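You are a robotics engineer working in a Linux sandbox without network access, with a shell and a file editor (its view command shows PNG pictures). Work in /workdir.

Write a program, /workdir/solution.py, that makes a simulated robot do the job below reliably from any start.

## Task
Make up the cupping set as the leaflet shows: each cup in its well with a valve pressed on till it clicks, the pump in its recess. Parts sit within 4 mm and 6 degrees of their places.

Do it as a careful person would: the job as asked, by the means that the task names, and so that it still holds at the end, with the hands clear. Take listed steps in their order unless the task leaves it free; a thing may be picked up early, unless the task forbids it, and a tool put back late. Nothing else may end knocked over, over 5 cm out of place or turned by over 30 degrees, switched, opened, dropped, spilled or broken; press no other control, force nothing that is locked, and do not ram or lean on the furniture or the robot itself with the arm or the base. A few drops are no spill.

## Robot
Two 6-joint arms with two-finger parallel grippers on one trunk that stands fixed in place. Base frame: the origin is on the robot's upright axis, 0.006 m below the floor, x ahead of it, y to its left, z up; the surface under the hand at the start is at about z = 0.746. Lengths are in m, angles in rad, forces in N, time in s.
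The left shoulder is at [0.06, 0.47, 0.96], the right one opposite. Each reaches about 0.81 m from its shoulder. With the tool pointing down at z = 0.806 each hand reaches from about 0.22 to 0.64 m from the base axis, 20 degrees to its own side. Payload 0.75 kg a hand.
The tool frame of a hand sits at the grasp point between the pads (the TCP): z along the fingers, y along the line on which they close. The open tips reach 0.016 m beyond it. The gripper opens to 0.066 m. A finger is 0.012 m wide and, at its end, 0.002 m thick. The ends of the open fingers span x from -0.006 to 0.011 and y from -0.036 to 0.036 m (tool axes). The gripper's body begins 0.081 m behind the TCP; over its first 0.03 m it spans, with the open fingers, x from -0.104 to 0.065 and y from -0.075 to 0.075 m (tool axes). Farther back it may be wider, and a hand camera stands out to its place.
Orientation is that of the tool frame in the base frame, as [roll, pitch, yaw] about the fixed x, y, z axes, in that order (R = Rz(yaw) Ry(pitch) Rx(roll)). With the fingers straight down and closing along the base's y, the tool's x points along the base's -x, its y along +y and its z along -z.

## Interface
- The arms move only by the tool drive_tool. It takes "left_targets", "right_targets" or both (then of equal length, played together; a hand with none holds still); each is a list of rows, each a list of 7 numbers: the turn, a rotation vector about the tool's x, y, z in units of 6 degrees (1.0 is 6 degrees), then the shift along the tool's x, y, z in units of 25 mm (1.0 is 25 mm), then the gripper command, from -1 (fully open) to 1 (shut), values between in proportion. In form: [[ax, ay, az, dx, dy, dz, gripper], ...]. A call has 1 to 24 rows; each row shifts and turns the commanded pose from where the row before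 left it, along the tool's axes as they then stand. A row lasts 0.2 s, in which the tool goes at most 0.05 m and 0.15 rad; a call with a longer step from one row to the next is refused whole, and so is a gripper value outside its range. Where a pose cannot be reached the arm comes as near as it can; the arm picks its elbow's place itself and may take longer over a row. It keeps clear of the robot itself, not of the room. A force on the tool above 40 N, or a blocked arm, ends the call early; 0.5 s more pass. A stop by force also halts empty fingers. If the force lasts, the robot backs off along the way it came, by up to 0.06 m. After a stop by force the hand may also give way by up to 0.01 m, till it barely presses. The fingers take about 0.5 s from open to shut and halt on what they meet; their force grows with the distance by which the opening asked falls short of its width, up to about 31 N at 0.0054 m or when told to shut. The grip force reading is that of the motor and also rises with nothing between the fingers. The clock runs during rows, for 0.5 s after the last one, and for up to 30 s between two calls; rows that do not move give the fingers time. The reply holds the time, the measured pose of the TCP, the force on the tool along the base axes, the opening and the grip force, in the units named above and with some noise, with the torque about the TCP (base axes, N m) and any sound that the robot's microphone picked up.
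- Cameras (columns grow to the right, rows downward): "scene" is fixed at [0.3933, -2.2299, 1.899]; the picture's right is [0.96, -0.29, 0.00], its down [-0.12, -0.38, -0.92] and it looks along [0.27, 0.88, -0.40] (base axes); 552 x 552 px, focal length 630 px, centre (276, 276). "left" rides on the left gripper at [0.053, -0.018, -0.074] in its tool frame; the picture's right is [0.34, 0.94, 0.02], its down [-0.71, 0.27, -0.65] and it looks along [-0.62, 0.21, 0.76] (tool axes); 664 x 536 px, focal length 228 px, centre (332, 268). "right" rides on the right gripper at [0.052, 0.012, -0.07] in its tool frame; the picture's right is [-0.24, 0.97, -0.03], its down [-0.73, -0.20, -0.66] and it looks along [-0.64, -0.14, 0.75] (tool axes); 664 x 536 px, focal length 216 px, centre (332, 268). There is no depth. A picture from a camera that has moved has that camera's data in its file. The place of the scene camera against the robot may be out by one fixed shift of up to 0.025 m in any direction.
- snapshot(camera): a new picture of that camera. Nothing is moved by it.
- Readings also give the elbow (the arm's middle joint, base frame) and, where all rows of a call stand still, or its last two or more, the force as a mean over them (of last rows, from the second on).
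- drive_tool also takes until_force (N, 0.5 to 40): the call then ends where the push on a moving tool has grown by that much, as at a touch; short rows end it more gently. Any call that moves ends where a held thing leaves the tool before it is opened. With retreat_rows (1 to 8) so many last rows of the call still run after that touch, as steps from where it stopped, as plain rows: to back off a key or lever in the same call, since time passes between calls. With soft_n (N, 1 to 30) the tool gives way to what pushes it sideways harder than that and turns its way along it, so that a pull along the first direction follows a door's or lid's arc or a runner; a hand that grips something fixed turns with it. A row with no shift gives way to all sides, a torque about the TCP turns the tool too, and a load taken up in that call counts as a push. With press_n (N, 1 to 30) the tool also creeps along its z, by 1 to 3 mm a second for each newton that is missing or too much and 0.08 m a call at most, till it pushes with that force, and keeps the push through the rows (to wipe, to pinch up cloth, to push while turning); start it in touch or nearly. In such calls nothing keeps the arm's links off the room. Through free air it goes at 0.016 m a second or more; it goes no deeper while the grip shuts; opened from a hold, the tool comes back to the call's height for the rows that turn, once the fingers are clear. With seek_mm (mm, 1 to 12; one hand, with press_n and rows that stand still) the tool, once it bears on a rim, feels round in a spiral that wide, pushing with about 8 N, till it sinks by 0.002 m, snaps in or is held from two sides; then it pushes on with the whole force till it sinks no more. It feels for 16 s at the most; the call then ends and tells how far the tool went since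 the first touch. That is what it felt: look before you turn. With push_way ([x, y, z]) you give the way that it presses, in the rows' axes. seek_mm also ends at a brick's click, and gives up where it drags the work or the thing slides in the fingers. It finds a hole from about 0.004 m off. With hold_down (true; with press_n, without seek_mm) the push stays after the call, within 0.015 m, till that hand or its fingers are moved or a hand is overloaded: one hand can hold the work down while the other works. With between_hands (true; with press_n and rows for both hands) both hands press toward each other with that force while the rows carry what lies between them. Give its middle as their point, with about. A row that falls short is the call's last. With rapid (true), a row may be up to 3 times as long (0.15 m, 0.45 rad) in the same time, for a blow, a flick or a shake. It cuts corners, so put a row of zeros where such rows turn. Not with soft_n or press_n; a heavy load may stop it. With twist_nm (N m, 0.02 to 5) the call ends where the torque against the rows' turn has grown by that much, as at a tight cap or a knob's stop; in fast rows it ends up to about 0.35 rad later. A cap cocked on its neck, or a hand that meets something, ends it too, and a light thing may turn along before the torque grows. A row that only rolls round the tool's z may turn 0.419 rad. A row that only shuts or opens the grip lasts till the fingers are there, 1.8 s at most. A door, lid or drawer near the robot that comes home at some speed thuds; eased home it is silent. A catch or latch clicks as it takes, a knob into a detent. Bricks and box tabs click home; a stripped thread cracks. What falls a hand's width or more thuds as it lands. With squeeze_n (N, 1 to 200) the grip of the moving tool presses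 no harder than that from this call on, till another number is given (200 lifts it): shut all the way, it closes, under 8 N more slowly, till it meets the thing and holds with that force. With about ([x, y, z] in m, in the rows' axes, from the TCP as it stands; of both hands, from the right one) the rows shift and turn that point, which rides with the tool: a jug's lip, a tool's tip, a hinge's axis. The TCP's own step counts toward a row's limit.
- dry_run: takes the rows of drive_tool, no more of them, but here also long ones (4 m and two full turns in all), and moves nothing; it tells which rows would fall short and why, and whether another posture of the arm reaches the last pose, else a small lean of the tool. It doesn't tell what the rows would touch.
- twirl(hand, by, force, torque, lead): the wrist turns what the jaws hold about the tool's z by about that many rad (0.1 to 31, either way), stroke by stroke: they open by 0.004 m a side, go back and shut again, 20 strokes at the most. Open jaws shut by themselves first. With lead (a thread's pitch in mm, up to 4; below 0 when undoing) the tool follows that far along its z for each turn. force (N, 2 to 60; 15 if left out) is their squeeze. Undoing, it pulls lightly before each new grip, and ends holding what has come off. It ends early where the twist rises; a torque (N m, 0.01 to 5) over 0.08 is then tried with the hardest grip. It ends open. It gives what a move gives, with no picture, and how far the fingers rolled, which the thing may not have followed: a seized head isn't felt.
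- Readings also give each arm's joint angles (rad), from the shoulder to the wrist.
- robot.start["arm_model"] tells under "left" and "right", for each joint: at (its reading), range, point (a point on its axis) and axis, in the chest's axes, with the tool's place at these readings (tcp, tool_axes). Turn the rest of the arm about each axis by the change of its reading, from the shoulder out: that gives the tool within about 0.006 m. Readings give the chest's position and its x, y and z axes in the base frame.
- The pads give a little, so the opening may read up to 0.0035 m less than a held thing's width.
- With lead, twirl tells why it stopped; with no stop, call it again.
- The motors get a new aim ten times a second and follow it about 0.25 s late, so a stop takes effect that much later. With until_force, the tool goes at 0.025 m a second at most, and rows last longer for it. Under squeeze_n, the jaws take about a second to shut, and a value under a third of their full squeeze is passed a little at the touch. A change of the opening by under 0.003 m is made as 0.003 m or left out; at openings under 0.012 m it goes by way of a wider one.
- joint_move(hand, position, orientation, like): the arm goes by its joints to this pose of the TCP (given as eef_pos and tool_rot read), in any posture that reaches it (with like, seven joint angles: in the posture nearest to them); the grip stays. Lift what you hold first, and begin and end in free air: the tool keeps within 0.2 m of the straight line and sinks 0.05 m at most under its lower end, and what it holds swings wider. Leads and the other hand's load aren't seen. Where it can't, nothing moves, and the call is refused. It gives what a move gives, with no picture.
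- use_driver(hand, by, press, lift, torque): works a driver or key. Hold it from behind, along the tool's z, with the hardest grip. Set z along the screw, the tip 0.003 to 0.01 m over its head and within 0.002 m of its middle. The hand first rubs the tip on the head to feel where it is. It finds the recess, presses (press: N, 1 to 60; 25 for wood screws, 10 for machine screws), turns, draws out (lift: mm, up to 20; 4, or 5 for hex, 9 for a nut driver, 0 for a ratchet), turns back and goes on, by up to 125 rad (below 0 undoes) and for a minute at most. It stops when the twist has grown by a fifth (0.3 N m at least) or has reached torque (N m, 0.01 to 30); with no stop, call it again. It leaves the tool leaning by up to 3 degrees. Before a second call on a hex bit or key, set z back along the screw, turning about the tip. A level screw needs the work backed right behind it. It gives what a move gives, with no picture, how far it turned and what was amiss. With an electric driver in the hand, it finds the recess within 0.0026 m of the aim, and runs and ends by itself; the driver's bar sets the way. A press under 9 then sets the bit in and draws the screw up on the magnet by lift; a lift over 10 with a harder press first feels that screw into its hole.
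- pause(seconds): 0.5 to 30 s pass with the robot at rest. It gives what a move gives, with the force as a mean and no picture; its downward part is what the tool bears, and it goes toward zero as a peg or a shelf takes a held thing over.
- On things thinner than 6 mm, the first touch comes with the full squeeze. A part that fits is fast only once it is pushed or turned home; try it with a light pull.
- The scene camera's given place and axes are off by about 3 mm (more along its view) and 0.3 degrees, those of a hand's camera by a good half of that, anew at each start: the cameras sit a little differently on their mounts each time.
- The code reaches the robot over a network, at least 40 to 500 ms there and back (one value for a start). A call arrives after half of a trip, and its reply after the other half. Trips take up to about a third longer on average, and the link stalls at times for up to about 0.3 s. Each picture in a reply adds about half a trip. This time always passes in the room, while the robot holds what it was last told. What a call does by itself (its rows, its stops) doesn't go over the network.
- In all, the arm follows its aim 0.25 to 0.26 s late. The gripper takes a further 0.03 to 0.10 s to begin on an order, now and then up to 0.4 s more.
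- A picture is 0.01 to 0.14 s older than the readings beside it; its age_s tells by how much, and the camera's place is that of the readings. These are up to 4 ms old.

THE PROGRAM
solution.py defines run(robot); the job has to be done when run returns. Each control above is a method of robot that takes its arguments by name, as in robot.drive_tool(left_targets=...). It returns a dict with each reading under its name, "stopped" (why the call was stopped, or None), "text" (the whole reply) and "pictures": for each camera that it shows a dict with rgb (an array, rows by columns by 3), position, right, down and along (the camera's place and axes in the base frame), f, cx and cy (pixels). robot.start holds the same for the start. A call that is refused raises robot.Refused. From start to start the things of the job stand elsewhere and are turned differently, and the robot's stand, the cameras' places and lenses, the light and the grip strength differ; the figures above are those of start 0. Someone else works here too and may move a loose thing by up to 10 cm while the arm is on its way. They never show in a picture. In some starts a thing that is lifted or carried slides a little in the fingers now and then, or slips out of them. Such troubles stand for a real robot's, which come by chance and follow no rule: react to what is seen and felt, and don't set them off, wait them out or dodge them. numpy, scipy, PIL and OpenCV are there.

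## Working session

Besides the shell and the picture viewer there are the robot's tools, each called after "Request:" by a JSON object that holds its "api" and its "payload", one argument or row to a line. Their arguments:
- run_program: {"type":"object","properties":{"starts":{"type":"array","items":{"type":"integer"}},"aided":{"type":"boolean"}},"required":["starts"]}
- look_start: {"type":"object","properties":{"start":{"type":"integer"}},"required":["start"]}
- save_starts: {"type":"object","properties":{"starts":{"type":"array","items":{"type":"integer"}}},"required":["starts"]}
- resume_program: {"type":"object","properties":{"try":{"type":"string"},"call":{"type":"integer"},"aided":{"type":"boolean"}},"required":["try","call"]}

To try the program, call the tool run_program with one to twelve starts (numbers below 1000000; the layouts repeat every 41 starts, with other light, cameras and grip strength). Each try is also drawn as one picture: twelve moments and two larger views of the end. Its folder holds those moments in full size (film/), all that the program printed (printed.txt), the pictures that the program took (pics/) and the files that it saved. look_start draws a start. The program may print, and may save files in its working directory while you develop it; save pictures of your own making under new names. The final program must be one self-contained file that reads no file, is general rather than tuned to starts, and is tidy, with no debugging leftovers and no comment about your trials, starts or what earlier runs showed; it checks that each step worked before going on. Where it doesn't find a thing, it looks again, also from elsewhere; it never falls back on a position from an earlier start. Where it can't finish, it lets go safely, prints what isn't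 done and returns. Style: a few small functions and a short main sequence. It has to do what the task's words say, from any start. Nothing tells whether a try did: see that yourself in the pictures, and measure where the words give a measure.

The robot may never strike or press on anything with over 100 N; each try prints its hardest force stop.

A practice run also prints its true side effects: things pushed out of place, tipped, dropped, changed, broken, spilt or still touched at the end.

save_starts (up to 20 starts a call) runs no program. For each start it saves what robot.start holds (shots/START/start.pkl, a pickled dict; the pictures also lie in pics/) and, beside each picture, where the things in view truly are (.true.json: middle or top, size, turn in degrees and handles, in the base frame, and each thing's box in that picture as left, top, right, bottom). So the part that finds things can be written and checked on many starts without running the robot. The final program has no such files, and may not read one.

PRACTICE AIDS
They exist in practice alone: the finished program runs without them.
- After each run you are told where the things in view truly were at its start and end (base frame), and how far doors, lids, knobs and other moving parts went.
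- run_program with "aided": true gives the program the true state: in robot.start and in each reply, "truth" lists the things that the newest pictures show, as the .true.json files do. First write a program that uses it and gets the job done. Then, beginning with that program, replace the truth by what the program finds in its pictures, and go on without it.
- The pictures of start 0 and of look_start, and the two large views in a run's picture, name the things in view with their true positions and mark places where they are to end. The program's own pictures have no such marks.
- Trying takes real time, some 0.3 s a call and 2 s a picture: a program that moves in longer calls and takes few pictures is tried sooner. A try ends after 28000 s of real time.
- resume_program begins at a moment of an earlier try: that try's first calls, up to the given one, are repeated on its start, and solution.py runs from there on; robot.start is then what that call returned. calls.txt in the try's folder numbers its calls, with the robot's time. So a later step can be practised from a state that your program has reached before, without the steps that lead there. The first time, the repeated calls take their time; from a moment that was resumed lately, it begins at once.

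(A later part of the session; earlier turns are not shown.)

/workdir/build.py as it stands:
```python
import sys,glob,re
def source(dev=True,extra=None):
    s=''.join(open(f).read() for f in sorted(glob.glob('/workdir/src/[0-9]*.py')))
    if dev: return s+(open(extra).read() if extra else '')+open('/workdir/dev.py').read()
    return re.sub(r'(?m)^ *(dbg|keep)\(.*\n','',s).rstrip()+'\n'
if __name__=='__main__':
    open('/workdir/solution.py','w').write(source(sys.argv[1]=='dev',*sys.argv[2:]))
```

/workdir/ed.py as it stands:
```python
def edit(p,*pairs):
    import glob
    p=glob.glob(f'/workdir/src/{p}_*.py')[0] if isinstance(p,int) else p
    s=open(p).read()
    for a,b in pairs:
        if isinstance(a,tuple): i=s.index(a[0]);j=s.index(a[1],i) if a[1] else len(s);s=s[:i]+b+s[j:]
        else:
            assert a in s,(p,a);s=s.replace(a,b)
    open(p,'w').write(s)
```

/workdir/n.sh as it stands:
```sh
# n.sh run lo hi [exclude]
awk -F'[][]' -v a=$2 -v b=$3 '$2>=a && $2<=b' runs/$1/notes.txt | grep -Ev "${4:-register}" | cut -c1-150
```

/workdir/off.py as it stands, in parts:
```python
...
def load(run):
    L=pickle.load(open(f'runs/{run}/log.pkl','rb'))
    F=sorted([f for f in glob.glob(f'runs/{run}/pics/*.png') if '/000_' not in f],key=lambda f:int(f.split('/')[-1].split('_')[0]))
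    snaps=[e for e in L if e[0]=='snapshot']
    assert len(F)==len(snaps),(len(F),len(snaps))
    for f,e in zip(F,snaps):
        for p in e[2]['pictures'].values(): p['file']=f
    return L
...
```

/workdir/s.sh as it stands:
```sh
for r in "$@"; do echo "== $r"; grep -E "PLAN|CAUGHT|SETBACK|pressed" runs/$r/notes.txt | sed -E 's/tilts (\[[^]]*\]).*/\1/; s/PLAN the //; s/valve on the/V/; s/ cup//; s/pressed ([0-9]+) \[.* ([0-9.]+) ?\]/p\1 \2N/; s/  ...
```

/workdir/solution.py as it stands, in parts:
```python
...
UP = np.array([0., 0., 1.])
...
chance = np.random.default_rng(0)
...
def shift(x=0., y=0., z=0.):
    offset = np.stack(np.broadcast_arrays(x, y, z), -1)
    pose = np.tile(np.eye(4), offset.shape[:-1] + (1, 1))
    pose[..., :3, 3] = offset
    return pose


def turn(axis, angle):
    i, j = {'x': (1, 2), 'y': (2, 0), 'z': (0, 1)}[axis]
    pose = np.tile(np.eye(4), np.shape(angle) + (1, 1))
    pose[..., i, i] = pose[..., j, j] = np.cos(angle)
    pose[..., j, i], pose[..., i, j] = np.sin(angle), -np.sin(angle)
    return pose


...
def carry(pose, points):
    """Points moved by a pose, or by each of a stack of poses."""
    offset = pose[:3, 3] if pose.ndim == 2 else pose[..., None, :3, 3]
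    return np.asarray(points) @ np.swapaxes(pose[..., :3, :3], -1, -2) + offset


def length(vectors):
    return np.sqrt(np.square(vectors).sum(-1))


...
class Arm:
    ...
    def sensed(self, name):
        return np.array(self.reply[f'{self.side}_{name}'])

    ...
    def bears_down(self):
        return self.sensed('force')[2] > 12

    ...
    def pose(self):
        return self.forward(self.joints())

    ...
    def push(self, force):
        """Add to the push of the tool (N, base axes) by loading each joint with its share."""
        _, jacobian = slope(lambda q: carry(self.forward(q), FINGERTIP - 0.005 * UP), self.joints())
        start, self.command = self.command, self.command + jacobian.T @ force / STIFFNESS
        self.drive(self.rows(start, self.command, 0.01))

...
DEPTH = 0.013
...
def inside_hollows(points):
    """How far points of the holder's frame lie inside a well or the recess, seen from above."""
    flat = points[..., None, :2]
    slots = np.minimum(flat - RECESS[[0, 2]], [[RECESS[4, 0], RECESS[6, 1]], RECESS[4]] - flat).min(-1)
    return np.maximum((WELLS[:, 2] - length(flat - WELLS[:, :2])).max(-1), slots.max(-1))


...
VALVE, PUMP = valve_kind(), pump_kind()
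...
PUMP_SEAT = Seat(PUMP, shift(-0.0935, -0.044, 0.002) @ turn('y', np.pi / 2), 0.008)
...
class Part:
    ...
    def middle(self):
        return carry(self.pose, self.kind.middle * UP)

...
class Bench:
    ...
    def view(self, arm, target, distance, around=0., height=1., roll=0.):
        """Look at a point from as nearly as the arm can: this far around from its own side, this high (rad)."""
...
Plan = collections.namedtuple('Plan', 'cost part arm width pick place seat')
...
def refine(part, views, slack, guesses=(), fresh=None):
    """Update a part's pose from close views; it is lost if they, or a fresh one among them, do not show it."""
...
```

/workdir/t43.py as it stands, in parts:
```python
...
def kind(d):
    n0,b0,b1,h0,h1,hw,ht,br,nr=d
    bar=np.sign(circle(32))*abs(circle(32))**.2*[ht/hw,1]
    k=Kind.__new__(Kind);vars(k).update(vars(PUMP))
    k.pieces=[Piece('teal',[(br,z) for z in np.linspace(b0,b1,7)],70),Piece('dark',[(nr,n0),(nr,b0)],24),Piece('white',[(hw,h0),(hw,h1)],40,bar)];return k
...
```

```bash
cd /workdir && cat > t50.py <<'EOF'
import pickle,sys,glob,re,numpy as np
np.set_printoptions(precision=1,suppress=True,linewidth=200)
for r in sorted(glob.glob('runs/02[034]_*')):
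    try: L=pickle.load(open(r+'/log.pkl','rb'));N=open(r+'/notes.txt').read()
    except Exception: continue
    plans=[int(x) for x in re.findall(r'\[(\d+)\] PLAN the pump \S+ \S+ final',N)]
    if not plans: continue
    print(r)
    H=None
    for i,e in enumerate(L):
        T=e[2].get('truth') or [] if isinstance(e[2],dict) else []
        for t in T:
            if 'holder' in t['name']: H=t
        if i>plans[0] and e[0]=='snapshot' and re.search(rf'\[{i}\] (held|CONFIRM the pump)',N):
            for t in T:
                if 'pump' in t['name']:
                    a=np.radians(H['yaw'] if 'yaw' in H else H['turn']);d=np.array(t['centre'])-H['centre'];c,s=np.cos(a),np.sin(a)
                    loc=np.array([c*d[0]+s*d[1],-s*d[0]+c*d[1],d[2]])*1000
                    if abs(loc[0])<20: print('   ',i,loc,{k:v for k,v in t.items() if k in('tilt',)},round((t.get('yaw',t.get('turn'))-np.degrees(a)+180)%360-180,1),re.search(rf'\[{i}\] (held|CONFIRM the pump.*)',N).group(1))
EOF
python3 t50.py | head -150
```

```text
runs/020_start25
    636 [  3.8 -42.1  47. ] {'tilt': 5} 0.0 held
    640 [  4.  -43.1  28. ] {'tilt': 5} 0.0 held
    651 [ -0.1 -43.   12. ] {'tilt': 0} 0.0 CONFIRM the pump [1.6 1. ]
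    657 [ -0.1 -43.   12. ] {'tilt': 0} 0.0 CONFIRM the pump [1.2 1.8]
runs/020_start28
    585 [  3.  -43.6  43. ] {'tilt': 1} 0.0 held
    589 [  2.8 -44.6  27. ] {'tilt': 1} 0.0 held
    598 [  1.8 -44.3  12. ] {'tilt': 0} 1.0 CONFIRM the pump [1.3 0.8]
    604 [  1.8 -44.3  12. ] {'tilt': 0} 1.0 CONFIRM the pump [1.1 1.8]
runs/020_start33
    636 [  1.1 -41.2  49. ] {'tilt': 1} 0.0 held
    639 [  2.  -43.2  29. ] {'tilt': 1} 1.0 held
    648 [ -0.1 -44.1  12. ] {'tilt': 0} 0.0 CONFIRM the pump [1.2 0.4]
    654 [ -0.1 -44.1  12. ] {'tilt': 0} 0.0 CONFIRM the pump [1.7 0.9]
runs/020_start6
    632 [  1.  -40.4  48. ] {'tilt': 3} 0.0 held
    636 [  0.7 -44.5  29. ] {'tilt': 3} 1.0 held
    645 [  0.6 -43.6  12. ] {'tilt': 0} 0.0 CONFIRM the pump [1.1 2.1]
    652 [  0.6 -43.6  12. ] {'tilt': 0} 0.0 CONFIRM the pump [1.3 2.2]
runs/020_start7
    1086 [  0.8 -45.   45. ] {'tilt': 1} 0.0 held
    1090 [ -0.3 -42.   32. ] {'tilt': 1} 0.0 held
    1098 [  1.8 -45.   12. ] {'tilt': 0} -1.0 CONFIRM the pump [1.6 2.4]
    1104 [  1.8 -45.   12. ] {'tilt': 0} -1.0 CONFIRM the pump [1.8 1. ]
runs/020_start9
    540 [ -0.5 -43.2  46. ] {'tilt': 4} 0.0 held
    543 [ -0.5 -43.2  31. ] {'tilt': 4} 0.0 held
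    552 [ -0.6 -44.2  12. ] {'tilt': 0} -1.0 CONFIRM the pump [2.3 1.2]
    558 [ -0.6 -44.2  12. ] {'tilt': 0} -1.0 CONFIRM the pump [2. 1.2]
runs/023_start11
    571 [  2.3 -42.   47. ] {'tilt': 1} 1.0 held
    575 [ -0.8 -44.   27. ] {'tilt': 1} 0.0 held
    584 [  2.2 -43.   12. ] {'tilt': 0} 1.0 CONFIRM the pump [1.3 2. ]
    590 [  2.2 -43.   12. ] {'tilt': 0} 1.0 CONFIRM the pump [0.7 1.1]
runs/023_start14
    605 [  2.2 -43.9  47. ] {'tilt': 0} 0.0 held
    608 [  3.3 -43.   31. ] {'tilt': 0} 0.0 held
    617 [  3.3 -43.   18. ] {'tilt': 5} 0.0 CONFIRM the pump [1.4 6.6]
    628 [  3.3 -43.   18. ] {'tilt': 5} 0.0 CONFIRM the pump [ 3.2 13.6]
    640 [  2.2 -43.9  45. ] {'tilt': 1} 0.0 held
    643 [  1.2 -43.7  29. ] {'tilt': 1} 0.0 held
    652 [  2.2 -43.9  18. ] {'tilt': 5} 0.0 CONFIRM the pump [ 0.8 12.7]
    663 [  2.2 -43.9  18. ] {'tilt': 5} 0.0 CONFIRM the pump [ 1.4 13.9]
    674 [  3.2 -44.   48. ] {'tilt': 1} 0.0 held
    677 [  1.2 -43.7  30. ] {'tilt': 0} 0.0 held
    687 [  3.2 -44.   18. ] {'tilt': 5} 0.0 CONFIRM the pump [ 2.1 11.9]
    698 [  3.2 -44.   18. ] {'tilt': 5} 0.0 CONFIRM the pump [ 2.4 13.6]
    712 [ -1.  -44.4  43. ] {'tilt': 1} 0.0 held
    715 [  1.2 -43.7  29. ] {'tilt': 1} 0.0 held
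    724 [  3.3 -43.   18. ] {'tilt': 5} 0.0 CONFIRM the pump [ 1.6 11.1]
    735 [  3.3 -43.   18. ] {'tilt': 5} 0.0 CONFIRM the pump [ 3.1 13.8]
    747 [ -1.1 -45.4  43. ] {'tilt': 0} 0.0 held
    751 [  2.3 -42.9  31. ] {'tilt': 1} 0.0 held
    760 [  0.2 -43.6  12. ] {'tilt': 0} -1.0 CONFIRM the pump [1.6 1.4]
    767 [  0.2 -43.6  12. ] {'tilt': 0} -1.0 CONFIRM the pump [2.2 1.1]
runs/023_start15
    640 [  3.7 -43.2  52. ] {'tilt': 1} -1.0 held
    644 [  1.7 -42.7  30. ] {'tilt': 1} -1.0 held
    652 [  0.5 -43.4  12. ] {'tilt': 0} -1.0 CONFIRM the pump [0.8 3.5]
    659 [  0.5 -43.4  12. ] {'tilt': 0} -1.0 CONFIRM the pump [1.5 1.4]
runs/023_start18
    498 [  3.8 -45.4  45. ] {'tilt': 1} 0.0 held
    501 [ -0.1 -44.1  31. ] {'tilt': 1} 0.0 held
    510 [ -0.1 -44.1  12. ] {'tilt': 0} 0.0 CONFIRM the pump [2.5 0.4]
    517 [ -0.1 -44.1  12. ] {'tilt': 0} 0.0 CONFIRM the pump [1.2 2.9]
runs/023_start19
    551 [  2.4 -44.9  43. ] {'tilt': 1} 0.0 held
    555 [  0.4 -45.   28. ] {'tilt': 1} -1.0 held
    566 [  0.3 -44.   12. ] {'tilt': 0} 0.0 CONFIRM the pump [0.5 0.2]
    573 [  0.3 -44.   12. ] {'tilt': 0} 0.0 CONFIRM the pump [1.7 6.2]
    579 [  0.3 -44.   12. ] {'tilt': 0} 0.0 CONFIRM the pump [0.8 1.5]
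    584 [  0.3 -44.   12. ] {'tilt': 0} 0.0 CONFIRM the pump [1.8 2.3]
runs/023_start26
    555 [  3.2 -46.1  44. ] {'tilt': 2} 0.0 held
    559 [  3.2 -44.1  27. ] {'tilt': 2} 0.0 held
    565 [ -0.7 -42.   23. ] {'tilt': 2} 0.0 held
    576 [  2.2 -44.   12. ] {'tilt': 0} 1.0 CONFIRM the pump [1.9 0.7]
    583 [  2.2 -44.   12. ] {'tilt': 0} 1.0 CONFIRM the pump [2.2 3.2]
runs/023_start30
    638 [  2.6 -43.1  46. ] {'tilt': 4} 0.0 held
    642 [  1.6 -42.9  28. ] {'tilt': 4} 0.0 held
    650 [  2.4 -44.1  12. ] {'tilt': 0} -1.0 CONFIRM the pump [1.4 0.2]
    656 [  2.4 -44.1  12. ] {'tilt': 0} -1.0 CONFIRM the pump [1.3 0.9]
runs/023_start32
    662 [ -1. -45.  40.] {'tilt': 1} 0.0 held
    666 [ -0. -43.  29.] {'tilt': 1} 0.0 held
    672 [  2. -40.  31.] {'tilt': 2} 0.0 held
    676 [ -0. -45.  28.] {'tilt': 1} 0.0 held
    683 [  2. -42.  28.] {'tilt': 4} 0.0 held
    692 [  2. -45.  12.] {'tilt': 0} 0.0 CONFIRM the pump [1.3 0.7]
    698 [  2. -45.  12.] {'tilt': 0} 0.0 CONFIRM the pump [1. 0.9]
runs/024_start109
    638 [  1.5 -46.7  48. ] {'tilt': 1} 0.0 held
    642 [  3.5 -46.9  27. ] {'tilt': 1} 0.0 held
    651 [  0.9 -43.6  12. ] {'tilt': 0} 0.0 CONFIRM the pump [0.9 1.4]
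    657 [  0.9 -43.6  12. ] {'tilt': 0} 0.0 CONFIRM the pump [1.6 3.5]
runs/024_start146
    642 [  5.9 -45.5  47. ] {'tilt': 1} 0.0 held
    646 [  3.4 -42.9  27. ] {'tilt': 1} 0.0 held
    652 [  2.2 -43.6  26. ] {'tilt': 2} 0.0 held
    662 [  2.  -44.6  18. ] {'tilt': 5} 0.0 CONFIRM the pump [1.5 6.1]
    674 [  2.  -44.6  18. ] {'tilt': 5} 0.0 CONFIRM the pump [ 1.3 13. ]
    686 [  0.1 -44.1  52. ] {'tilt': 0} 0.0 held
    689 [ -0.9 -43.9  30. ] {'tilt': 0} 0.0 held
    699 [  2.  -44.6  12. ] {'tilt': 0} 0.0 CONFIRM the pump [1.7 2.1]
    705 [  2.  -44.6  12. ] {'tilt': 0} 0.0 CONFIRM the pump [1.1 1.3]
runs/024_start36
    630 [  2.6 -43.7  46. ] {'tilt': 2} 0.0 held
    634 [  2.2 -45.8  23. ] {'tilt': 2} 0.0 held
    643 [  0.7 -44.1  12. ] {'tilt': 0} -1.0 CONFIRM the pump [0.7 0.7]
    649 [  0.7 -44.1  12. ] {'tilt': 0} -1.0 CONFIRM the pump [1.6 2.4]
runs/024_start38
    558 [  0.  -42.4  50. ] {'tilt': 0} 0.0 held
    562 [  0.7 -43.7  29. ] {'tilt': 0} 0.0 held
    570 [  1.7 -43.9  12. ] {'tilt': 0} 1.0 CONFIRM the pump [2. 0.9]
    576 [  1.7 -43.9  12. ] {'tilt': 0} 1.0 CONFIRM the pump [1.6 1.7]
runs/024_start40
    617 [  5. -44.  49.] {'tilt': 1} -1.0 held
    621 [  0.7 -42.9  28. ] {'tilt': 1} 0.0 held
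    632 [  0.9 -43.9  12. ] {'tilt': 0} 0.0 CONFIRM the pump [0.9 1.5]
    639 [  0.9 -43.9  12. ] {'tilt': 0} 0.0 CONFIRM the pump [1. 2.]
    652 [  0.9 -43.9  12. ] {'tilt': 0} 0.0 CONFIRM the pump [0.9 2. ]
runs/024_start62
    624 [  7.1 -40.4  57. ] {'tilt': 2} 0.0 held
    627 [  1.6 -41.4  31. ] {'tilt': 1} 1.0 held
    636 [  1.8 -42.8  12. ] {'tilt': 0} 0.0 CONFIRM the pump [1.2 2.4]
    644 [  1.8 -42.8  12. ] {'tilt': 0} 0.0 CONFIRM the pump [1.5 1.2]
runs/024_start87
    658 [  6.2 -42.6  49. ] {'tilt': 0} 0.0 held
    662 [  1.5 -44.5  27. ] {'tilt': 1} 0.0 held
    670 [  1.5 -44.5  12. ] {'tilt': 0} 0.0 CONFIRM the pump [1.2 0.6]
    677 [  1.5 -44.5  12. ] {'tilt': 0} 0.0 CONFIRM the pump [0.5 2.4]
runs/024_start95
    553 [  1.4 -43.9  50. ] {'tilt': 0} 0.0 held
    557 [  0.6 -42.8  30. ] {'tilt': 1} 0.0 held
    565 [  1.4 -43.9  12. ] {'tilt': 0} 0.0 CONFIRM the pump [2.1 1.3]
    571 [  1.4 -43.9  12. ] {'tilt': 0} 0.0 CONFIRM the pump [1. 1.4]
```

```bash
cd /workdir && python3 - <<'EOF'
import pickle
L=pickle.load(open('runs/024_start62/log.pkl','rb'))
for t in L[636][2]['truth']:
    if 'pump' in t['name'] or 'holder' in t['name']: print(t)
EOF
cat > e_.py <<'EOF'
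from ed import edit
edit(20,('''    def open_to(self, opening''','''    def ease_off(self):
        if self.bears_down():
            self.push((self.sensed('force')[2] - 5) * UP)

    def open_to(self, opening'''))
edit(80,('''    if arm.bears_down():
        arm.push((arm.sensed('force')[2] - 6) * UP)
''','''    arm.ease_off()
'''),
('''    part, arm.part = arm.part, None
    part.pose = arm.pose() @ arm.hold
''','''    arm.ease_off()
    part, arm.part = arm.part, None
    part.pose = arm.pose() @ arm.hold
'''))
edit(40,('shift(-0.0935, -0.044, 0.002)','shift(-0.0946, -0.044, 0.002)'))
edit(70,('''    refine(part, views, 0.003)
    if not sits_in''','''    on_a_rim = [shift(z=0.007) @ part.pose @ shift(z=PUMP.middle) @ turn('y', tilt) @ shift(z=-PUMP.middle)
                for tilt in (-0.085, 0.085) if seat is PUMP_SEAT]
    refine(part, views, 0.003, on_a_rim)
    if not sits_in'''))
EOF
python3 e_.py && python3 build.py final && python3 -m py_compile solution.py && awk 'length>120{print FILENAME": "FNR": "length}' solution.py; wc -l solution.py
```

```text
{'name': 'cupping holder', 'centre': [0.427, 0.387, 0.746], 'size': [0.316, 0.17, 0.022], 'yaw': -55.0, 'tilt': 0, 'foot_top_z': [0.735, 0.757]}
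{'name': 'hand pump', 'centre': [0.393, 0.361, 0.758], 'size': [0.187, 0.056, 0.03], 'yaw': -55.0, 'tilt': 0, 'foot_top_z': [0.743, 0.773]}
solution.py: 437: 121
solution.py: 459: 122
solution.py: 564: 121
solution.py: 948: 121
solution.py: 1081: 122
solution.py: 1084: 122
solution.py: 1409: 121
solution.py: 1472: 122
1572 solution.py
```

```bash
cd /workdir && cat > e_.py <<'EOF'
from ed import edit
edit(80,('''    arm.ease_off()
    part, arm.part = arm.part, None
    part.pose = arm.pose() @ arm.hold
''','''    part, arm.part = arm.part, None
    part.pose = arm.pose() @ arm.hold
    arm.ease_off()
'''))
EOF
python3 e_.py && python3 build.py final && awk 'length>120{print FNR": "$0}' solution.py; grep -n "dbg\|keep(" solution.py; python3 - <<'EOF'
import ast,collections,re
src=open('/workdir/solution.py').read();T=ast.parse(src)
# unused locals / globals / attributes
for f in ast.walk(T):
    if isinstance(f,ast.FunctionDef):
        st={n.id for n in ast.walk(f) if isinstance(n,ast.Name) and isinstance(n.ctx,ast.Store)}|{a.arg for a in f.args.args}
        ld={n.id for n in ast.walk(f) if isinstance(n,ast.Name) and isinstance(n.ctx,ast.Load)}
        u=st-ld-{'_','self'}
        if u: print(f.name,u)
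        if f.end_lineno-f.lineno>24: print('long',f.name,f.end_lineno-f.lineno)
names=[n.name for n in ast.walk(T) if isinstance(n,(ast.FunctionDef,ast.ClassDef))]+[n.id for s in T.body if isinstance(s,ast.Assign) for t in s.targets for n in ast.walk(t) if isinstance(n,ast.Name)]+[n.attr for n in ast.walk(T) if isinstance(n,ast.Attribute) and isinstance(n.ctx,ast.Store)]
for n in set(names):
    if len(re.findall(rf'\b{n}\b',src))<2: print('unused',n)
EOF
```

```text
437:         """How much a tint falls over two steps along rows of pixels. White may be lighter or darker than its setting."""
459:             across = steps[best + 2] + np.clip((before - after) / np.minimum(before - 2 * peak + after, -1e-6), -1, 1) / 4
564:     floors = light[shown & (np.minimum(inside_hollows(top), inside_hollows(top + (top - eye) * DEPTH / eye[2])) > 0.002)]
948:         to_holder[near] = np.maximum(to_holder[near], np.minimum(inside_hollows(local[near]), local[near][:, 2] + DEPTH))
1081:         extra = part.kind.seating_drawbacks if seat else 0.5 + 0.5 * part.moves ** 2 + (part.kind.drawbacks > 1) * 2 * way
1084:         legs.append(Plan(costs[grip], part, arm, part.kind.widths[grip], starts[arm][1][grip], stops[arm][1][grip], seat))
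1409:     bench.view(watcher, carry(goal, seat.kind.middle * UP), 0.15 + 0.4 * seat.kind.height, 0, 0.5 if seat.under else 0.8)
1472:     views = [bench.view(looker, part.middle(), 0.15 + 0.5 * part.kind.height, around, 1.1, -around) for around in (-1, 1)]
long calibrate 25
long choose_move 27
unused angle_between
unused run
```

```bash
cd /workdir && cat > e_.py <<'EOF'
from ed import edit
edit(10,(('def angle_between','def box_gap'),''))
edit(30,('''How much a tint falls over two steps along rows of pixels. White may be lighter or darker than its setting.''','''How much a tint falls over two steps along rows of pixels; for white, any change of colour counts.'''),
('''            across = steps[best + 2] + np.clip((before - after) / np.minimum(before - 2 * peak + after, -1e-6), -1, 1) / 4
            edge = pixels + across[:, None] * normals
''','''            between = np.clip((before - after) / np.minimum(before - 2 * peak + after, -1e-6), -1, 1) / 4
            edge = pixels + (steps[best + 2] + between)[:, None] * normals
'''),
('''    floors = light[shown & (np.minimum(inside_hollows(top), inside_hollows(top + (top - eye) * DEPTH / eye[2])) > 0.002)]
    wood = light[shown & (inside_hollows(top) < -0.003)]
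''','''    at_top, at_floor = inside_hollows(top), inside_hollows(top + (top - eye) * DEPTH / eye[2])
    floors, wood = light[shown & (np.minimum(at_top, at_floor) > 0.002)], light[shown & (at_top < -0.003)]
'''))
edit(50,('''        to_holder[near] = np.maximum(to_holder[near], np.minimum(inside_hollows(local[near]), local[near][:, 2] + DEPTH))
''','''        in_a_hollow = np.minimum(inside_hollows(local[near]), local[near][:, 2] + DEPTH)
        to_holder[near] = np.maximum(to_holder[near], in_a_hollow)
'''))
edit(60,(('''    legs = []
    for arm in starts:''','''    return min(legs'''),'''    kind, legs = part.kind, []
    for arm in starts:
        (pick_costs, picks), (place_costs, places) = starts[arm], stops[arm]
        makeshift_way = (kind.drawbacks > 1) * length((picks - places)[:, :3, 3])
        extra = kind.seating_drawbacks if seat else 0.5 + 0.5 * part.moves ** 2 + 2 * makeshift_way
        costs = pick_costs + place_costs + extra
        grip = (costs + 0.4 * part.failures * chance.random(len(costs))).argmin()
        legs.append(Plan(costs[grip], part, arm, kind.widths[grip], picks[grip], places[grip], seat))
'''))
edit(80,('''    goal = shift(z=0.005) @ plan.place @ arm.hold
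    bench.view(watcher, carry(goal, seat.kind.middle * UP), 0.15 + 0.4 * seat.kind.height, 0, 0.5 if seat.under else 0.8)
''','''    middle = carry(shift(z=0.005) @ plan.place @ arm.hold, seat.kind.middle * UP)
    bench.view(watcher, middle, 0.15 + 0.4 * seat.kind.height, 0, 0.5 if seat.under else 0.8)
'''),
('''    views = [bench.view(looker, part.middle(), 0.15 + 0.5 * part.kind.height, around, 1.1, -around) for around in (-1, 1)]
''','''    distance = 0.15 + 0.5 * part.kind.height
    views = [bench.view(looker, part.middle(), distance, around, 1.1, -around) for around in (-1, 1)]
'''))
EOF
python3 e_.py && python3 build.py final && python3 -m py_compile solution.py && awk 'length>120{print FNR": "$0}' solution.py; cp -r src src025; python3 build.py dev
```

```text
(no output)
```

Request:
{"api": "run_program", "payload": {
  "starts": [201,202,203,204,205,206,207,208],
  "aided": true
}}

```text
start 201: the program ran to its end; ended at 1477 s after 627 calls; force stops 0; side effects: none; picture: runs/025_start201/film.png
truly, at the start (base frame, m): cupping holder middle [0.443, 0.062, 0.757], turned -94.0 degrees; broad vacuum cup middle [0.508, 0.316, 0.787], turned 148.0 degrees; large vacuum cup middle [0.416, 0.38, 0.787], turned -92.0 degrees; medium vacuum cup middle [0.515, 0.392, 0.787], turned -22.0 degrees; small vacuum cup middle [0.413, 0.296, 0.787], turned -92.0 degrees; slim vacuum cup middle [0.439, 0.449, 0.787], turned 139.0 degrees; hand pump middle [0.415, -0.257, 0.77], turned -95.0 degrees; red valve middle [0.42, -0.373, 0.763], turned -162.0 degrees; red valve middle [0.451, -0.11, 0.754], turned 101.0 degrees; red valve middle [0.361, -0.382, 0.754], turned -94.0 degrees; red valve middle [0.343, -0.27, 0.763], turned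 66.0 degrees; red valve middle [0.35, -0.328, 0.763], turned -154.0 degrees; valve board middle [0.385, -0.254, 0.75], turned -95.0 degrees
truly, at the end (base frame, m): cupping holder middle [0.444, 0.062, 0.757], turned -94.0 degrees; broad vacuum cup middle [0.492, 0.173, 0.786], turned 133.0 degrees; large vacuum cup middle [0.487, 0.104, 0.786], turned -117.0 degrees; medium vacuum cup middle [0.481, 0.042, 0.786], turned -61.0 degrees; small vacuum cup middle [0.479, -0.016, 0.786], turned 24.0 degrees; slim vacuum cup middle [0.475, -0.067, 0.786], turned 62.0 degrees; hand pump middle [0.401, 0.064, 0.769], turned -94.0 degrees; red valve middle [0.481, 0.042, 0.82], turned 119.0 degrees; red valve middle [0.492, 0.173, 0.82], turned -45.0 degrees; red valve middle [0.487, 0.104, 0.82], turned 73.0 degrees; red valve middle [0.479, -0.016, 0.82], turned -158.0 degrees; red valve middle [0.475, -0.067, 0.82], turned -137.0 degrees; vacuum cup board middle [0.461, 0.377, 0.75], turned -92.0 degrees; valve board middle [0.385, -0.254, 0.75], turned -95.0 degrees
The set is made up.
cpu 172 calls 628

start 202: the program ran to its end; ended at 1293 s after 615 calls; force stops 0; side effects: none; picture: runs/025_start202/film.png
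truly, at the start (base frame, m): cupping holder middle [0.508, 0.101, 0.747], turned -75.0 degrees; broad vacuum cup middle [0.46, 0.352, 0.777], turned -132.0 degrees; large vacuum cup middle [0.352, 0.384, 0.777], turned -73.0 degrees; medium vacuum cup middle [0.418, 0.444, 0.777], turned -177.0 degrees; small vacuum cup middle [0.376, 0.304, 0.777], turned -73.0 degrees; slim vacuum cup middle [0.294, 0.451, 0.777], turned 11.0 degrees; hand pump middle [0.598, -0.176, 0.76], turned -97.0 degrees; red valve middle [0.485, -0.16, 0.756], turned 100.0 degrees; red valve middle [0.494, -0.207, 0.756], turned 100.0 degrees; red valve middle [0.527, -0.345, 0.754], turned 137.0 degrees; red valve middle [0.614, -0.338, 0.754], turned -37.0 degrees; red valve middle [0.573, -0.325, 0.754], turned 92.0 degrees; vacuum cup board middle [0.395, 0.395, 0.741], turned -73.0 degrees
truly, at the end (base frame, m): cupping holder middle [0.507, 0.102, 0.747], turned -75.0 degrees; broad vacuum cup middle [0.517, 0.223, 0.776], turned -146.0 degrees; large vacuum cup middle [0.535, 0.157, 0.776], turned -90.0 degrees; medium vacuum cup middle [0.55, 0.096, 0.776], turned 130.0 degrees; small vacuum cup middle [0.566, 0.039, 0.776], turned 124.0 degrees; slim vacuum cup middle [0.578, -0.012, 0.776], turned 114.0 degrees; hand pump middle [0.465, 0.089, 0.759], turned -75.0 degrees; red valve middle [0.578, -0.012, 0.81], turned -153.0 degrees; red valve middle [0.566, 0.039, 0.81], turned 114.0 degrees; red valve middle [0.535, 0.157, 0.81], turned 163.0 degrees; red valve middle [0.55, 0.096, 0.81], turned 126.0 degrees; red valve middle [0.517, 0.223, 0.81], turned 168.0 degrees; vacuum cup board middle [0.395, 0.395, 0.741], turned -73.0 degrees; valve board middle [0.55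, -0.245, 0.741], turned -80.0 degrees
The set is made up.
cpu 138 calls 616

start 203: the program ran to its end; ended at 1328 s after 621 calls; force stops 0; side effects: none; picture: runs/025_start203/film.png
truly, at the start (base frame, m): cupping holder middle [0.456, 0.001, 0.755], turned -98.0 degrees; broad vacuum cup middle [0.568, 0.273, 0.782], turned -129.0 degrees; large vacuum cup middle [0.478, 0.377, 0.785], turned -138.0 degrees; medium vacuum cup middle [0.537, 0.377, 0.785], turned 163.0 degrees; small vacuum cup middle [0.494, 0.214, 0.785], turned 135.0 degrees; slim vacuum cup middle [0.416, 0.422, 0.785], turned -168.0 degrees; hand pump middle [0.448, -0.268, 0.768], turned -115.0 degrees; red valve middle [0.337, -0.205, 0.764], turned 80.0 degrees; red valve middle [0.322, -0.316, 0.761], turned -146.0 degrees; red valve middle [0.261, -0.385, 0.755], turned -137.0 degrees; red valve middle [0.415, -0.417, 0.761], turned 74.0 degrees; red valve middle [0.32, -0.47, 0.752], turned -162.0 degrees; valve board middle [0.368, -0.308, 0.748], turned -100.0 degrees; vacuum cup board middle [0.474, 0.313, 0.748], turned -100.0 degrees
truly, at the end (base frame, m): cupping holder middle [0.456, 0.001, 0.755], turned -98.0 degrees; broad vacuum cup middle [0.511, 0.109, 0.784], turned -156.0 degrees; large vacuum cup middle [0.503, 0.04, 0.784], turned -175.0 degrees; medium vacuum cup middle [0.493, -0.022, 0.784], turned -78.0 degrees; small vacuum cup middle [0.485, -0.079, 0.784], turned 91.0 degrees; slim vacuum cup middle [0.476, -0.13, 0.784], turned 120.0 degrees; hand pump middle [0.412, 0.005, 0.767], turned -98.0 degrees; red valve middle [0.493, -0.022, 0.818], turned 121.0 degrees; red valve middle [0.476, -0.13, 0.818], turned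 168.0 degrees; red valve middle [0.503, 0.04, 0.818], turned 91.0 degrees; red valve middle [0.511, 0.109, 0.818], turned -168.0 degrees; red valve middle [0.485, -0.079, 0.818], turned 52.0 degrees; valve board middle [0.368, -0.308, 0.748], turned -100.0 degrees; vacuum cup board middle [0.474, 0.313, 0.748], turned -100.0 degrees
Setback: the valve is not where it was expected.
The set is made up.
cpu 178 calls 622

start 204: the program ran to its end; ended at 1328 s after 629 calls; force stops 0; side effects: none; picture: runs/025_start204/film.png
truly, at the start (base frame, m): cupping holder middle [0.419, -0.179, 0.744], turned -103.0 degrees; broad vacuum cup middle [0.502, 0.059, 0.775], turned 55.0 degrees; large vacuum cup middle [0.419, 0.16, 0.775], turned -105.0 degrees; medium vacuum cup middle [0.524, 0.179, 0.775], turned 45.0 degrees; small vacuum cup middle [0.427, 0.266, 0.775], turned 29.0 degrees; slim vacuum cup middle [0.407, 0.214, 0.775], turned 44.0 degrees; hand pump middle [0.332, -0.484, 0.757], turned 77.0 degrees; red valve middle [0.284, -0.373, 0.753], turned 79.0 degrees; red valve middle [0.275, -0.42, 0.753], turned 79.0 degrees; red valve middle [0.377, -0.373, 0.751], turned 107.0 degrees; red valve middle [0.267, -0.571, 0.751], turned -3.0 degrees; red valve middle [0.436, -0.476, 0.742], turned 51.0 degrees; valve board middle [0.313, -0.477, 0.738], turned -101.0 degrees
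truly, at the end (base frame, m): cupping holder middle [0.419, -0.179, 0.744], turned -103.0 degrees; broad vacuum cup middle [0.484, -0.077, 0.774], turned 25.0 degrees; large vacuum cup middle [0.47, -0.144, 0.774], turned -147.0 degrees; medium vacuum cup middle [0.454, -0.204, 0.774], turned -14.0 degrees; small vacuum cup middle [0.441, -0.262, 0.774], turned -39.0 degrees; slim vacuum cup middle [0.43, -0.312, 0.774], turned -21.0 degrees; hand pump middle [0.376, -0.169, 0.757], turned -104.0 degrees; red valve middle [0.484, -0.077, 0.808], turned -154.0 degrees; red valve middle [0.47, -0.144, 0.808], turned 74.0 degrees; red valve middle [0.43, -0.312, 0.808], turned -141.0 degrees; red valve middle [0.454, -0.204, 0.808], turned -144.0 degrees; red valve middle [0.441, -0.262, 0.808], turned -15.0 degrees; valve board middle [0.313, -0.477, 0.738], turned -101.0 degrees
The set is made up.
cpu 167 calls 630

start 205: the program ran to its end; ended at 1257 s after 616 calls; force stops 0; side effects: none; picture: runs/025_start205/film.png
truly, at the start (base frame, m): cupping holder middle [0.522, 0.124, 0.755], turned -81.0 degrees; broad vacuum cup middle [0.513, 0.43, 0.785], turned -23.0 degrees; large vacuum cup middle [0.41, 0.428, 0.785], turned -81.0 degrees; medium vacuum cup middle [0.458, 0.524, 0.785], turned 158.0 degrees; small vacuum cup middle [0.487, 0.337, 0.785], turned -116.0 degrees; slim vacuum cup middle [0.323, 0.453, 0.759], turned -100.0 degrees; hand pump middle [0.596, -0.209, 0.768], turned -74.0 degrees; red valve middle [0.487, -0.103, 0.764], turned 99.0 degrees; red valve middle [0.493, -0.33, 0.752], turned -179.0 degrees; red valve middle [0.46, -0.246, 0.752], turned 152.0 degrees; red valve middle [0.535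, -0.276, 0.761], turned 171.0 degrees; red valve middle [0.554, -0.362, 0.752], turned 134.0 degrees; valve board middle [0.549, -0.19, 0.748], turned -81.0 degrees
truly, at the end (base frame, m): cupping holder middle [0.522, 0.124, 0.755], turned -81.0 degrees; broad vacuum cup middle [0.545, 0.243, 0.784], turned -42.0 degrees; large vacuum cup middle [0.554, 0.175, 0.784], turned -107.0 degrees; medium vacuum cup middle [0.563, 0.112, 0.784], turned 115.0 degrees; small vacuum cup middle [0.572, 0.056, 0.784], turned 12.0 degrees; slim vacuum cup middle [0.581, 0.004, 0.784], turned 136.0 degrees; hand pump middle [0.478, 0.117, 0.767], turned -82.0 degrees; red valve middle [0.572, 0.056, 0.818], turned 105.0 degrees; red valve middle [0.545, 0.243, 0.818], turned 170.0 degrees; red valve middle [0.581, 0.004, 0.818], turned 32.0 degrees; red valve middle [0.554, 0.175, 0.818], turned 135.0 degrees; red valve middle [0.563, 0.112, 0.818], turned -140.0 degrees; vacuum cup board middle [0.455, 0.433, 0.748], turned -81.0 degrees
The set is made up.
cpu 153 calls 617

start 206: the program ran to its end; ended at 1295 s after 611 calls; force stops 0; side effects: none; picture: runs/025_start206/film.png
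truly, at the start (base frame, m): cupping holder middle [0.482, -0.006, 0.746], turned -84.0 degrees; broad vacuum cup middle [0.501, 0.246, 0.776], turned 147.0 degrees; large vacuum cup middle [0.397, 0.299, 0.776], turned -87.0 degrees; medium vacuum cup middle [0.465, 0.31, 0.776], turned 123.0 degrees; small vacuum cup middle [0.401, 0.215, 0.776], turned -87.0 degrees; slim vacuum cup middle [0.373, 0.384, 0.776], turned 54.0 degrees; hand pump middle [0.504, -0.318, 0.759], turned 95.0 degrees; red valve middle [0.49, -0.21, 0.752], turned 72.0 degrees; red valve middle [0.351, -0.443, 0.743], turned 2.0 degrees; red valve middle [0.41, -0.33, 0.752], turned -33.0 degrees; red valve middle [0.43, -0.367, 0.752], turned -34.0 degrees; red valve middle [0.466, -0.474, 0.743], turned -46.0 degrees; valve board middle [0.475, -0.32, 0.739], turned -85.0 degrees; vacuum cup board middle [0.442, 0.299, 0.739], turned -87.0 degrees; cupping set leaflet middle [0.785, 0.036, 0.868], turned -85.0 degrees
truly, at the end (base frame, m): cupping holder middle [0.482, -0.006, 0.746], turned -84.0 degrees; broad vacuum cup middle [0.511, 0.113, 0.775], turned 136.0 degrees; large vacuum cup middle [0.518, 0.044, 0.775], turned -136.0 degrees; medium vacuum cup middle [0.524, -0.019, 0.775], turned -114.0 degrees; small vacuum cup middle [0.529, -0.076, 0.775], turned -127.0 degrees; slim vacuum cup middle [0.535, -0.129, 0.775], turned -13.0 degrees; hand pump middle [0.438, -0.012, 0.758], turned -85.0 degrees; red valve middle [0.511, 0.113, 0.809], turned 158.0 degrees; red valve middle [0.518, 0.044, 0.809], turned -124.0 degrees; red valve middle [0.529, -0.076, 0.809], turned -131.0 degrees; red valve middle [0.535, -0.129, 0.809], turned -160.0 degrees; red valve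 middle [0.524, -0.019, 0.809], turned 32.0 degrees; vacuum cup board middle [0.442, 0.299, 0.739], turned -87.0 degrees; valve board middle [0.475, -0.32, 0.739], turned -85.0 degrees
The set is made up.
cpu 162 calls 612

start 207: the program ran to its end; ended at 1411 s after 640 calls; force stops 0; side effects: none; picture: runs/025_start207/film.png
truly, at the start (base frame, m): cupping holder middle [0.374, 0.158, 0.752], turned -80.0 degrees; broad vacuum cup middle [0.333, 0.425, 0.782], turned 45.0 degrees; large vacuum cup middle [0.234, 0.44, 0.782], turned -75.0 degrees; medium vacuum cup middle [0.269, 0.525, 0.782], turned -150.0 degrees; small vacuum cup middle [0.331, 0.562, 0.782], turned -70.0 degrees; slim vacuum cup middle [0.213, 0.525, 0.782], turned -4.0 degrees; hand pump middle [0.474, -0.125, 0.765], turned 121.0 degrees; red valve middle [0.397, -0.286, 0.75], turned 62.0 degrees; red valve middle [0.381, -0.164, 0.759], turned 89.0 degrees; red valve middle [0.381, -0.202, 0.759], turned 80.0 degrees; red valve middle [0.439, -0.199, 0.759], turned -20.0 degrees; valve board middle [0.439, -0.143, 0.746], turned -72.0 degrees; cupping set leaflet middle [0.649, 0.226, 0.874], turned -95.0 degrees; vacuum cup board middle [0.278, 0.449, 0.746], turned -75.0 degrees
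truly, at the end (base frame, m): cupping holder middle [0.374, 0.157, 0.752], turned -80.0 degrees; broad vacuum cup middle [0.394, 0.279, 0.781], turned 23.0 degrees; large vacuum cup middle [0.405, 0.208, 0.781], turned -122.0 degrees; medium vacuum cup middle [0.418, 0.146, 0.781], turned 142.0 degrees; small vacuum cup middle [0.425, 0.09, 0.781], turned -134.0 degrees; slim vacuum cup middle [0.436, 0.039, 0.781], turned -137.0 degrees; hand pump middle [0.331, 0.149, 0.764], turned -80.0 degrees; red valve middle [0.405, 0.208, 0.815], turned 126.0 degrees; red valve middle [0.418, 0.146, 0.815], turned 158.0 degrees; red valve middle [0.436, 0.039, 0.815], turned -128.0 degrees; red valve middle [0.425, 0.09, 0.815], turned -143.0 degrees; red valve middle [0.394, 0.279, 0.815], turned 92.0 degrees; vacuum cup board middle [0.278, 0.449, 0.746], turned -75.0 degrees; cupping set leaflet middle [0.649, 0.226, 0.874], turned -95.0 degrees
Setback: the valve is not where it was expected.
The set is made up.
cpu 175 calls 641

start 208: the program ran to its end; ended at 1216 s after 593 calls; force stops 0; side effects: none; picture: runs/025_start208/film.png
truly, at the start (base frame, m): cupping holder middle [0.552, -0.043, 0.749], turned -98.0 degrees; broad vacuum cup middle [0.628, 0.268, 0.779], turned -97.0 degrees; large vacuum cup middle [0.533, 0.28, 0.779], turned -98.0 degrees; medium vacuum cup middle [0.652, 0.339, 0.779], turned 40.0 degrees; small vacuum cup middle [0.576, 0.171, 0.779], turned -130.0 degrees; slim vacuum cup middle [0.529, 0.371, 0.779], turned -23.0 degrees; hand pump middle [0.54, -0.401, 0.762], turned -162.0 degrees; red valve middle [0.454, -0.251, 0.758], turned 82.0 degrees; red valve middle [0.53, -0.215, 0.749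], turned 75.0 degrees; red valve middle [0.436, -0.353, 0.758], turned 73.0 degrees; red valve middle [0.396, -0.409, 0.748], turned -75.0 degrees; red valve middle [0.439, -0.457, 0.755], turned -96.0 degrees; valve board middle [0.488, -0.352, 0.742], turned -98.0 degrees
truly, at the end (base frame, m): cupping holder middle [0.552, -0.043, 0.749], turned -98.0 degrees; broad vacuum cup middle [0.608, 0.065, 0.778], turned -114.0 degrees; large vacuum cup middle [0.598, -0.004, 0.778], turned 142.0 degrees; medium vacuum cup middle [0.59, -0.066, 0.778], turned -11.0 degrees; small vacuum cup middle [0.58, -0.125, 0.778], turned -173.0 degrees; slim vacuum cup middle [0.575, -0.174, 0.778], turned -87.0 degrees; hand pump middle [0.508, -0.038, 0.761], turned -98.0 degrees; red valve middle [0.58, -0.125, 0.812], turned 86.0 degrees; red valve middle [0.608, 0.065, 0.812], turned 66.0 degrees; red valve middle [0.598, -0.004, 0.812], turned 97.0 degrees; red valve middle [0.59, -0.066, 0.812], turned -9.0 degrees; valve board middle [0.489, -0.351, 0.742], turned -98.0 degrees; vacuum cup board middle [0.577, 0.271, 0.742], turned -98.0 degrees
The set is made up.
cpu 141 calls 594
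```

```bash
cd /workdir; ls runs/025_start201; bash s.sh 025_start20{1,2,3,4,5,6,7,8} | sed -E 's/ \[-?[0-9]+, -?[0-9]+\]//g; s/\[[0-9]+\] (p[0-9]+) [0-9.]+N True/\1/g'; sed -i 's/02\[034\]/025/' t50.py; python3 t50.py | grep CONF
```

```text
calls.txt
film
film.png
log.pkl
notes.txt
pics
printed.txt
solution.py
== 025_start201
[53] small 0.33 left;[89] medium 0.01 left;[124] slim 0.51 left relay;[148] slim 0.01 right;[184] large 0.01 left;[219] broad 0.0 left;[252] V small 1.08 right;p6;[296] V medium 1.12 right relay;[319] V medium 0.45 left;p4;[363] V slim 1.21 right relay;[386] V slim 0.3 right;p4;[428] V large 3.85 right relay;[450] V large 0.6 left;[476] CAUGHT;p5;[504] V broad 3.7 right relay;[531] V broad 0.61 left;p4;[571] pump 0.86 right relay;[593] pump 0.33 left;

== 025_start202
[44] slim 0.64 left;[70] CAUGHT;[91] small 0.36 left;[126] medium 0.11 left;[151] CAUGHT;[170] large 0.04 left;[209] broad 0.01 left;[243] V slim 0.53 right;p5;[284] V small 0.37 right;p10;[333] V medium 1.19 right relay;[357] V medium 0.67 left;p7;[402] V large 1.1 right relay;[424] V large 0.46 left;p7;[471] V broad 1.17 right relay;[496] V broad 0.46 left;[520] CAUGHT;p4;[545] pump 1.03 right relay;[569] pump 0.29 left;

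== 025_start203
[53] large 0.01 left;[87] medium 0.72 left;[125] broad 0.0 left;[157] small 0.5 left relay;[182] small 0.0 right;[205] CAUGHT;[222] slim 0.5 left relay;[243] slim 0.0 right;[276] V large 0.4 right;p6;[321] V medium 0.22 right;p4;[366] V broad 0.99 right relay;[390] V broad 0.44 left;[393] SETBACK the valve is not where it was expected;[409] V broad 1.35 right relay;[433] V broad 0.42 left;p7;[478] V small 1.33 right relay;[496] V small 0.46 right;p5;[540] V slim 0.68 right;p6;[582] pump 0.55 right;

== 025_start204
[52] broad 0.47 left;[81] large 0.5 left relay;[102] large 0.0 right;[135] medium 0.5 left relay;[159] medium 0.0 right;[194] small 0.51 left relay;[217] small 0.01 right;[249] slim 0.51 left relay;[270] slim 0.01 right;[308] V broad 0.29 right;[331] CAUGHT;[341] CAUGHT;p4;[366] V large 0.23 right;p5;[411] V medium 1.22 right;p6;[458] V small 1.08 right relay;[480] V small 0.29 right;p5;[524] V slim 1.96 right relay;[545] V slim 0.67 right;p4;[591] pump 0.39 right;

== 025_start205
[51] slim 1.91 left relay;[69] slim 1.33 left;[103] small 0.35 left;[137] medium 0.01 left;[175] large 0.04 left;[195] CAUGHT;[216] broad 0.01 left;[247] V slim 2.75 right relay;[269] V slim 0.91 right;p7;[312] V small 0.85 left;p2;[354] V medium 1.16 right relay;[377] V medium 0.57 left;p4;[420] V large 1.52 right relay;[441] V large 0.61 left;p8;[484] V broad 3.38 right relay;[506] V broad 0.61 left;[531] CAUGHT;p7;[559] pump 1.08 right relay;[582] pump 0.3 left;

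== 025_start206
[58] medium 0.36 left;[82] CAUGHT;[104] large 0.18 left;[137] small 0.5 left relay;[158] small 0.0 right;[195] slim 0.5 left relay;[216] slim 0.0 right;[252] broad 0.01 left;[282] V medium 0.4 right;p6;[325] V large 0.73 right;p6;[371] V small 1.19 right relay;[391] V small 0.31 right;p6;[432] V slim 1.07 right relay;[450] V slim 0.31 right;p6;[493] pump 1.18 right relay;[515] V broad 1.28 right relay;[538] V broad 0.37 left;p4;[578] pump 0.56 right;

== 025_start207
[44] slim 1.01 left;[70] CAUGHT;[91] small 0.08 left;[125] medium 0.26 left;[160] large 0.53 left;[201] broad 0.08 left;[231] V slim 0.8 right;p4;[271] V small 1.76 right relay;[289] V small 0.62 right;p4;[331] V medium 1.57 right relay;[354] V medium 0.47 left;p4;[394] V large 3.45 right relay;[413] V large 0.88 left;[434] CAUGHT;[442] CAUGHT;[447] CAUGHT;[453] CAUGHT;p5;[484] V broad 4.49 right relay;[505] SETBACK the valve is not where it was expected;[526] V broad 1.85 left;[552] CAUGHT;p6;[583] pump 0.92 right relay;[606] pump 0.28 left;

== 025_start208
[53] large 0.94 left;[89] broad 0.38 left;[114] CAUGHT;[134] medium 0.52 left relay;[153] medium 0.02 right;[176] CAUGHT;[194] small 0.6 left relay;[214] small 0.0 right;[248] slim 0.63 left relay;[268] slim 0.0 right;[302] V large 0.53 right;p5;[347] V broad 0.59 right relay;[370] V broad 0.05 left;p5;[411] V medium 1.7 right;p6;[458] V small 0.19 right;p2;[498] V slim 1.36 right relay;[516] V slim 0.27 right;p7;[557] pump 1.44 right;

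    620 [  1. -43.  12.] {'tilt': 0} 0.0 CONFIRM the pump [1.1 0.5]
    626 [  1. -43.  12.] {'tilt': 0} 0.0 CONFIRM the pump [1.7 1.2]
    596 [  1.7 -43.9  12. ] {'tilt': 0} 0.0 CONFIRM the pump [1.5 2.2]
    602 [  1.7 -43.9  12. ] {'tilt': 0} 0.0 CONFIRM the pump [1.2 1.3]
    614 [  1.7 -43.9  12. ] {'tilt': 0} 0.0 CONFIRM the pump [1.4 0.9]
    612 [  2.2 -44.1  12. ] {'tilt': 0} 0.0 CONFIRM the pump [1.5 0.7]
    620 [  2.2 -44.1  12. ] {'tilt': 0} 0.0 CONFIRM the pump [0.7 2.9]
    621 [ -0.1 -44.1  13. ] {'tilt': 0} -1.0 CONFIRM the pump [1. 0.9]
    628 [ -0.1 -44.1  13. ] {'tilt': 0} -1.0 CONFIRM the pump [1.7 2. ]
    609 [  0.  -44.6  12. ] {'tilt': 0} -1.0 CONFIRM the pump [2. 1.5]
    615 [  0.  -44.6  12. ] {'tilt': 0} -1.0 CONFIRM the pump [1.6 1.5]
    603 [  1.4 -44.4  12. ] {'tilt': 0} -1.0 CONFIRM the pump [2.6 1. ]
    610 [  1.4 -44.4  12. ] {'tilt': 0} -1.0 CONFIRM the pump [2.5 2.8]
    630 [  0.4 -43.7  12. ] {'tilt': 0} 0.0 CONFIRM the pump [1. 3.1]
    638 [  0.4 -43.7  12. ] {'tilt': 0} 0.0 CONFIRM the pump [1. 1.1]
    585 [  1.2 -44.3  12. ] {'tilt': 0} 0.0 CONFIRM the pump [1.4 0.7]
    592 [  1.2 -44.3  12. ] {'tilt': 0} 0.0 CONFIRM the pump [2.4 3.1]
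```

```bash
cd /workdir && bash n.sh 025_start203 366 412 "register|route"; echo; bash n.sh 025_start207 484 530 "register|route"; cat tr.py; python3 tr.py 025_start203 380 410 valve | tail -20
```

```text
[366] refine valve 0.91 0.93 [ 1.2 -1.6 -0.2] [-0.85, -0.53, -0.07] | true [-4, -8, 0] T90
[366] PLAN the valve on the broad cup 0.99 right relay 0.017 tilts [-1, -1] [ 323.7 -322.7 771.4] [305.3 20.2 763.8]
[368] refine valve 0.91 0.89 [0. 0. 1.] [-0.84, -0.54, -0.08] | true [-4, -8, 0] T90
[374] at pick [-1. 0.2 -2. ] [ 1.2 0.8 -1.9]
[375] shut 0.016 0.017 32.8
[380] set down [ 0.3 -0.2 0.3] [0.4 1.6 1.4]
[390] refine valve 0.92 0.86 [-0.3 -0.5 -0.8] [-0.51, -0.86, -0.09] | true [1, -7, 0] T90
[390] PLAN the valve on the broad cup 0.44 left final 0.017 tilts [-20, 70] [299.8 10.1 760.2] [507.3 104.6 824.6]
[393] refine valve 0.61 0.01 [-0.2 0. 1.2] [-0.5, -0.86, -0.09] | true [-10, -85, 0] T90
[393] SETBACK the valve is not where it was expected
[403] found valve 0.95 [321.3 102.1 751.2] [-0.57, -0.81, 0.11]
[409] refine valve 0.89 0.99 [ 1.9 0.1 -2.9] [0.25, 0.97, 0.05] | true [-5, -8, -1] T90
[409] PLAN the valve on the broad cup 1.35 right relay 0.017 tilts [-1, -1] [ 410.8 -430.6 770.4] [305.3 20.2 763.8]
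[412] refine valve 0.88 0.84 [-0.5 -0. 0.5] [0.25, 0.97, 0.0] | true [-5, -9, 0] T90

[484] refine valve 0.94 0.94 [-0.9 -0.5 -1.5] [0.98, 0.17, 0.05] | true [3, 0, -1] T90
[484] PLAN the valve on the broad cup 4.49 right relay 0.017 tilts [20, 0] [ 531.5 -256.4 761.9] [306. -80.5 765.3]
[486] refine valve 0.95 0.95 [ 0. -0.2 -0.7] [0.98, 0.17, 0.04] | true [3, 0, -1] T90
[489] at pick [ 0.1 -1. -0.6] [-5.2 -1.6 2.9]
[490] shut 0.0159 0.017 33.4
[496] set down [0.4 0.9 0.1] [-1. -2.2 0.9]
[505] refine valve 0.45 0.01 [ 4.1 -4.1 -3.4] [0.46, 0.89, 0.03] | true [12, 61, -2] T90
[505] SETBACK the valve is not where it was expected
[517] found valve 0.92 [ 295. -154.4 750.2] [0.49, 0.87, -0.04]
[526] refine valve 0.91 0.91 [ 3.6 -1. 0.6] [0.47, 0.88, 0.1] | true [7, 1, 2] T90
[526] PLAN the valve on the broad cup 1.85 left final 0.017 tilts [-29, 63] [ 305.8 -139. 759.4] [390.6 283.5 823.4]
[528] refine valve 0.92 0.95 [ 0.2 0.3 -0.8] [0.48, 0.87, 0.07] | true [7, 1, 2] T90
import sys,pickle,numpy as np
L=pickle.load(open(f'runs/{sys.argv[1]}/log.pkl','rb'));seen=set()
for i in range(int(sys.argv[2]),min(len(L),int(sys.argv[3]))):
    r=L[i][2]
    for t in (r.get('truth') or []) if isinstance(r,dict) else []:
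        k=(t['name'],*np.round(t['centre'],3).tolist())
        if sys.argv[4] in t['name'] and k not in seen: seen.add(k);print(i,k,t['yaw'],t.get('tilt'))
380 ('red valve', 0.493, -0.022, 0.818) 121.0 0
380 ('red valve', 0.302, 0.023, 0.756) -29.0 90
380 ('red valve', 0.503, 0.04, 0.818) 91.0 0
380 ('red valve', 0.417, -0.417, 0.761) -14.0 90
380 ('red valve', 0.32, -0.47, 0.752) -162.0 90
380 ('valve board', 0.368, -0.308, 0.748) -100.0 0
381 ('red valve', 0.302, 0.022, 0.752) -32.0 90
391 ('red valve', 0.313, 0.1, 0.752) -34.0 90
```

```bash
cd /workdir && sed -i 's/shift(-0.0946, -0.044, 0.002)/shift(-0.095, -0.044, 0.002)/' src/40_parts.py && python3 build.py dev && cp -r src src026 && python3 -m py_compile solution.py && df -h /workdir | tail -1
```

```text
/dev/vda        252G  8.9G   73G  11% /
```

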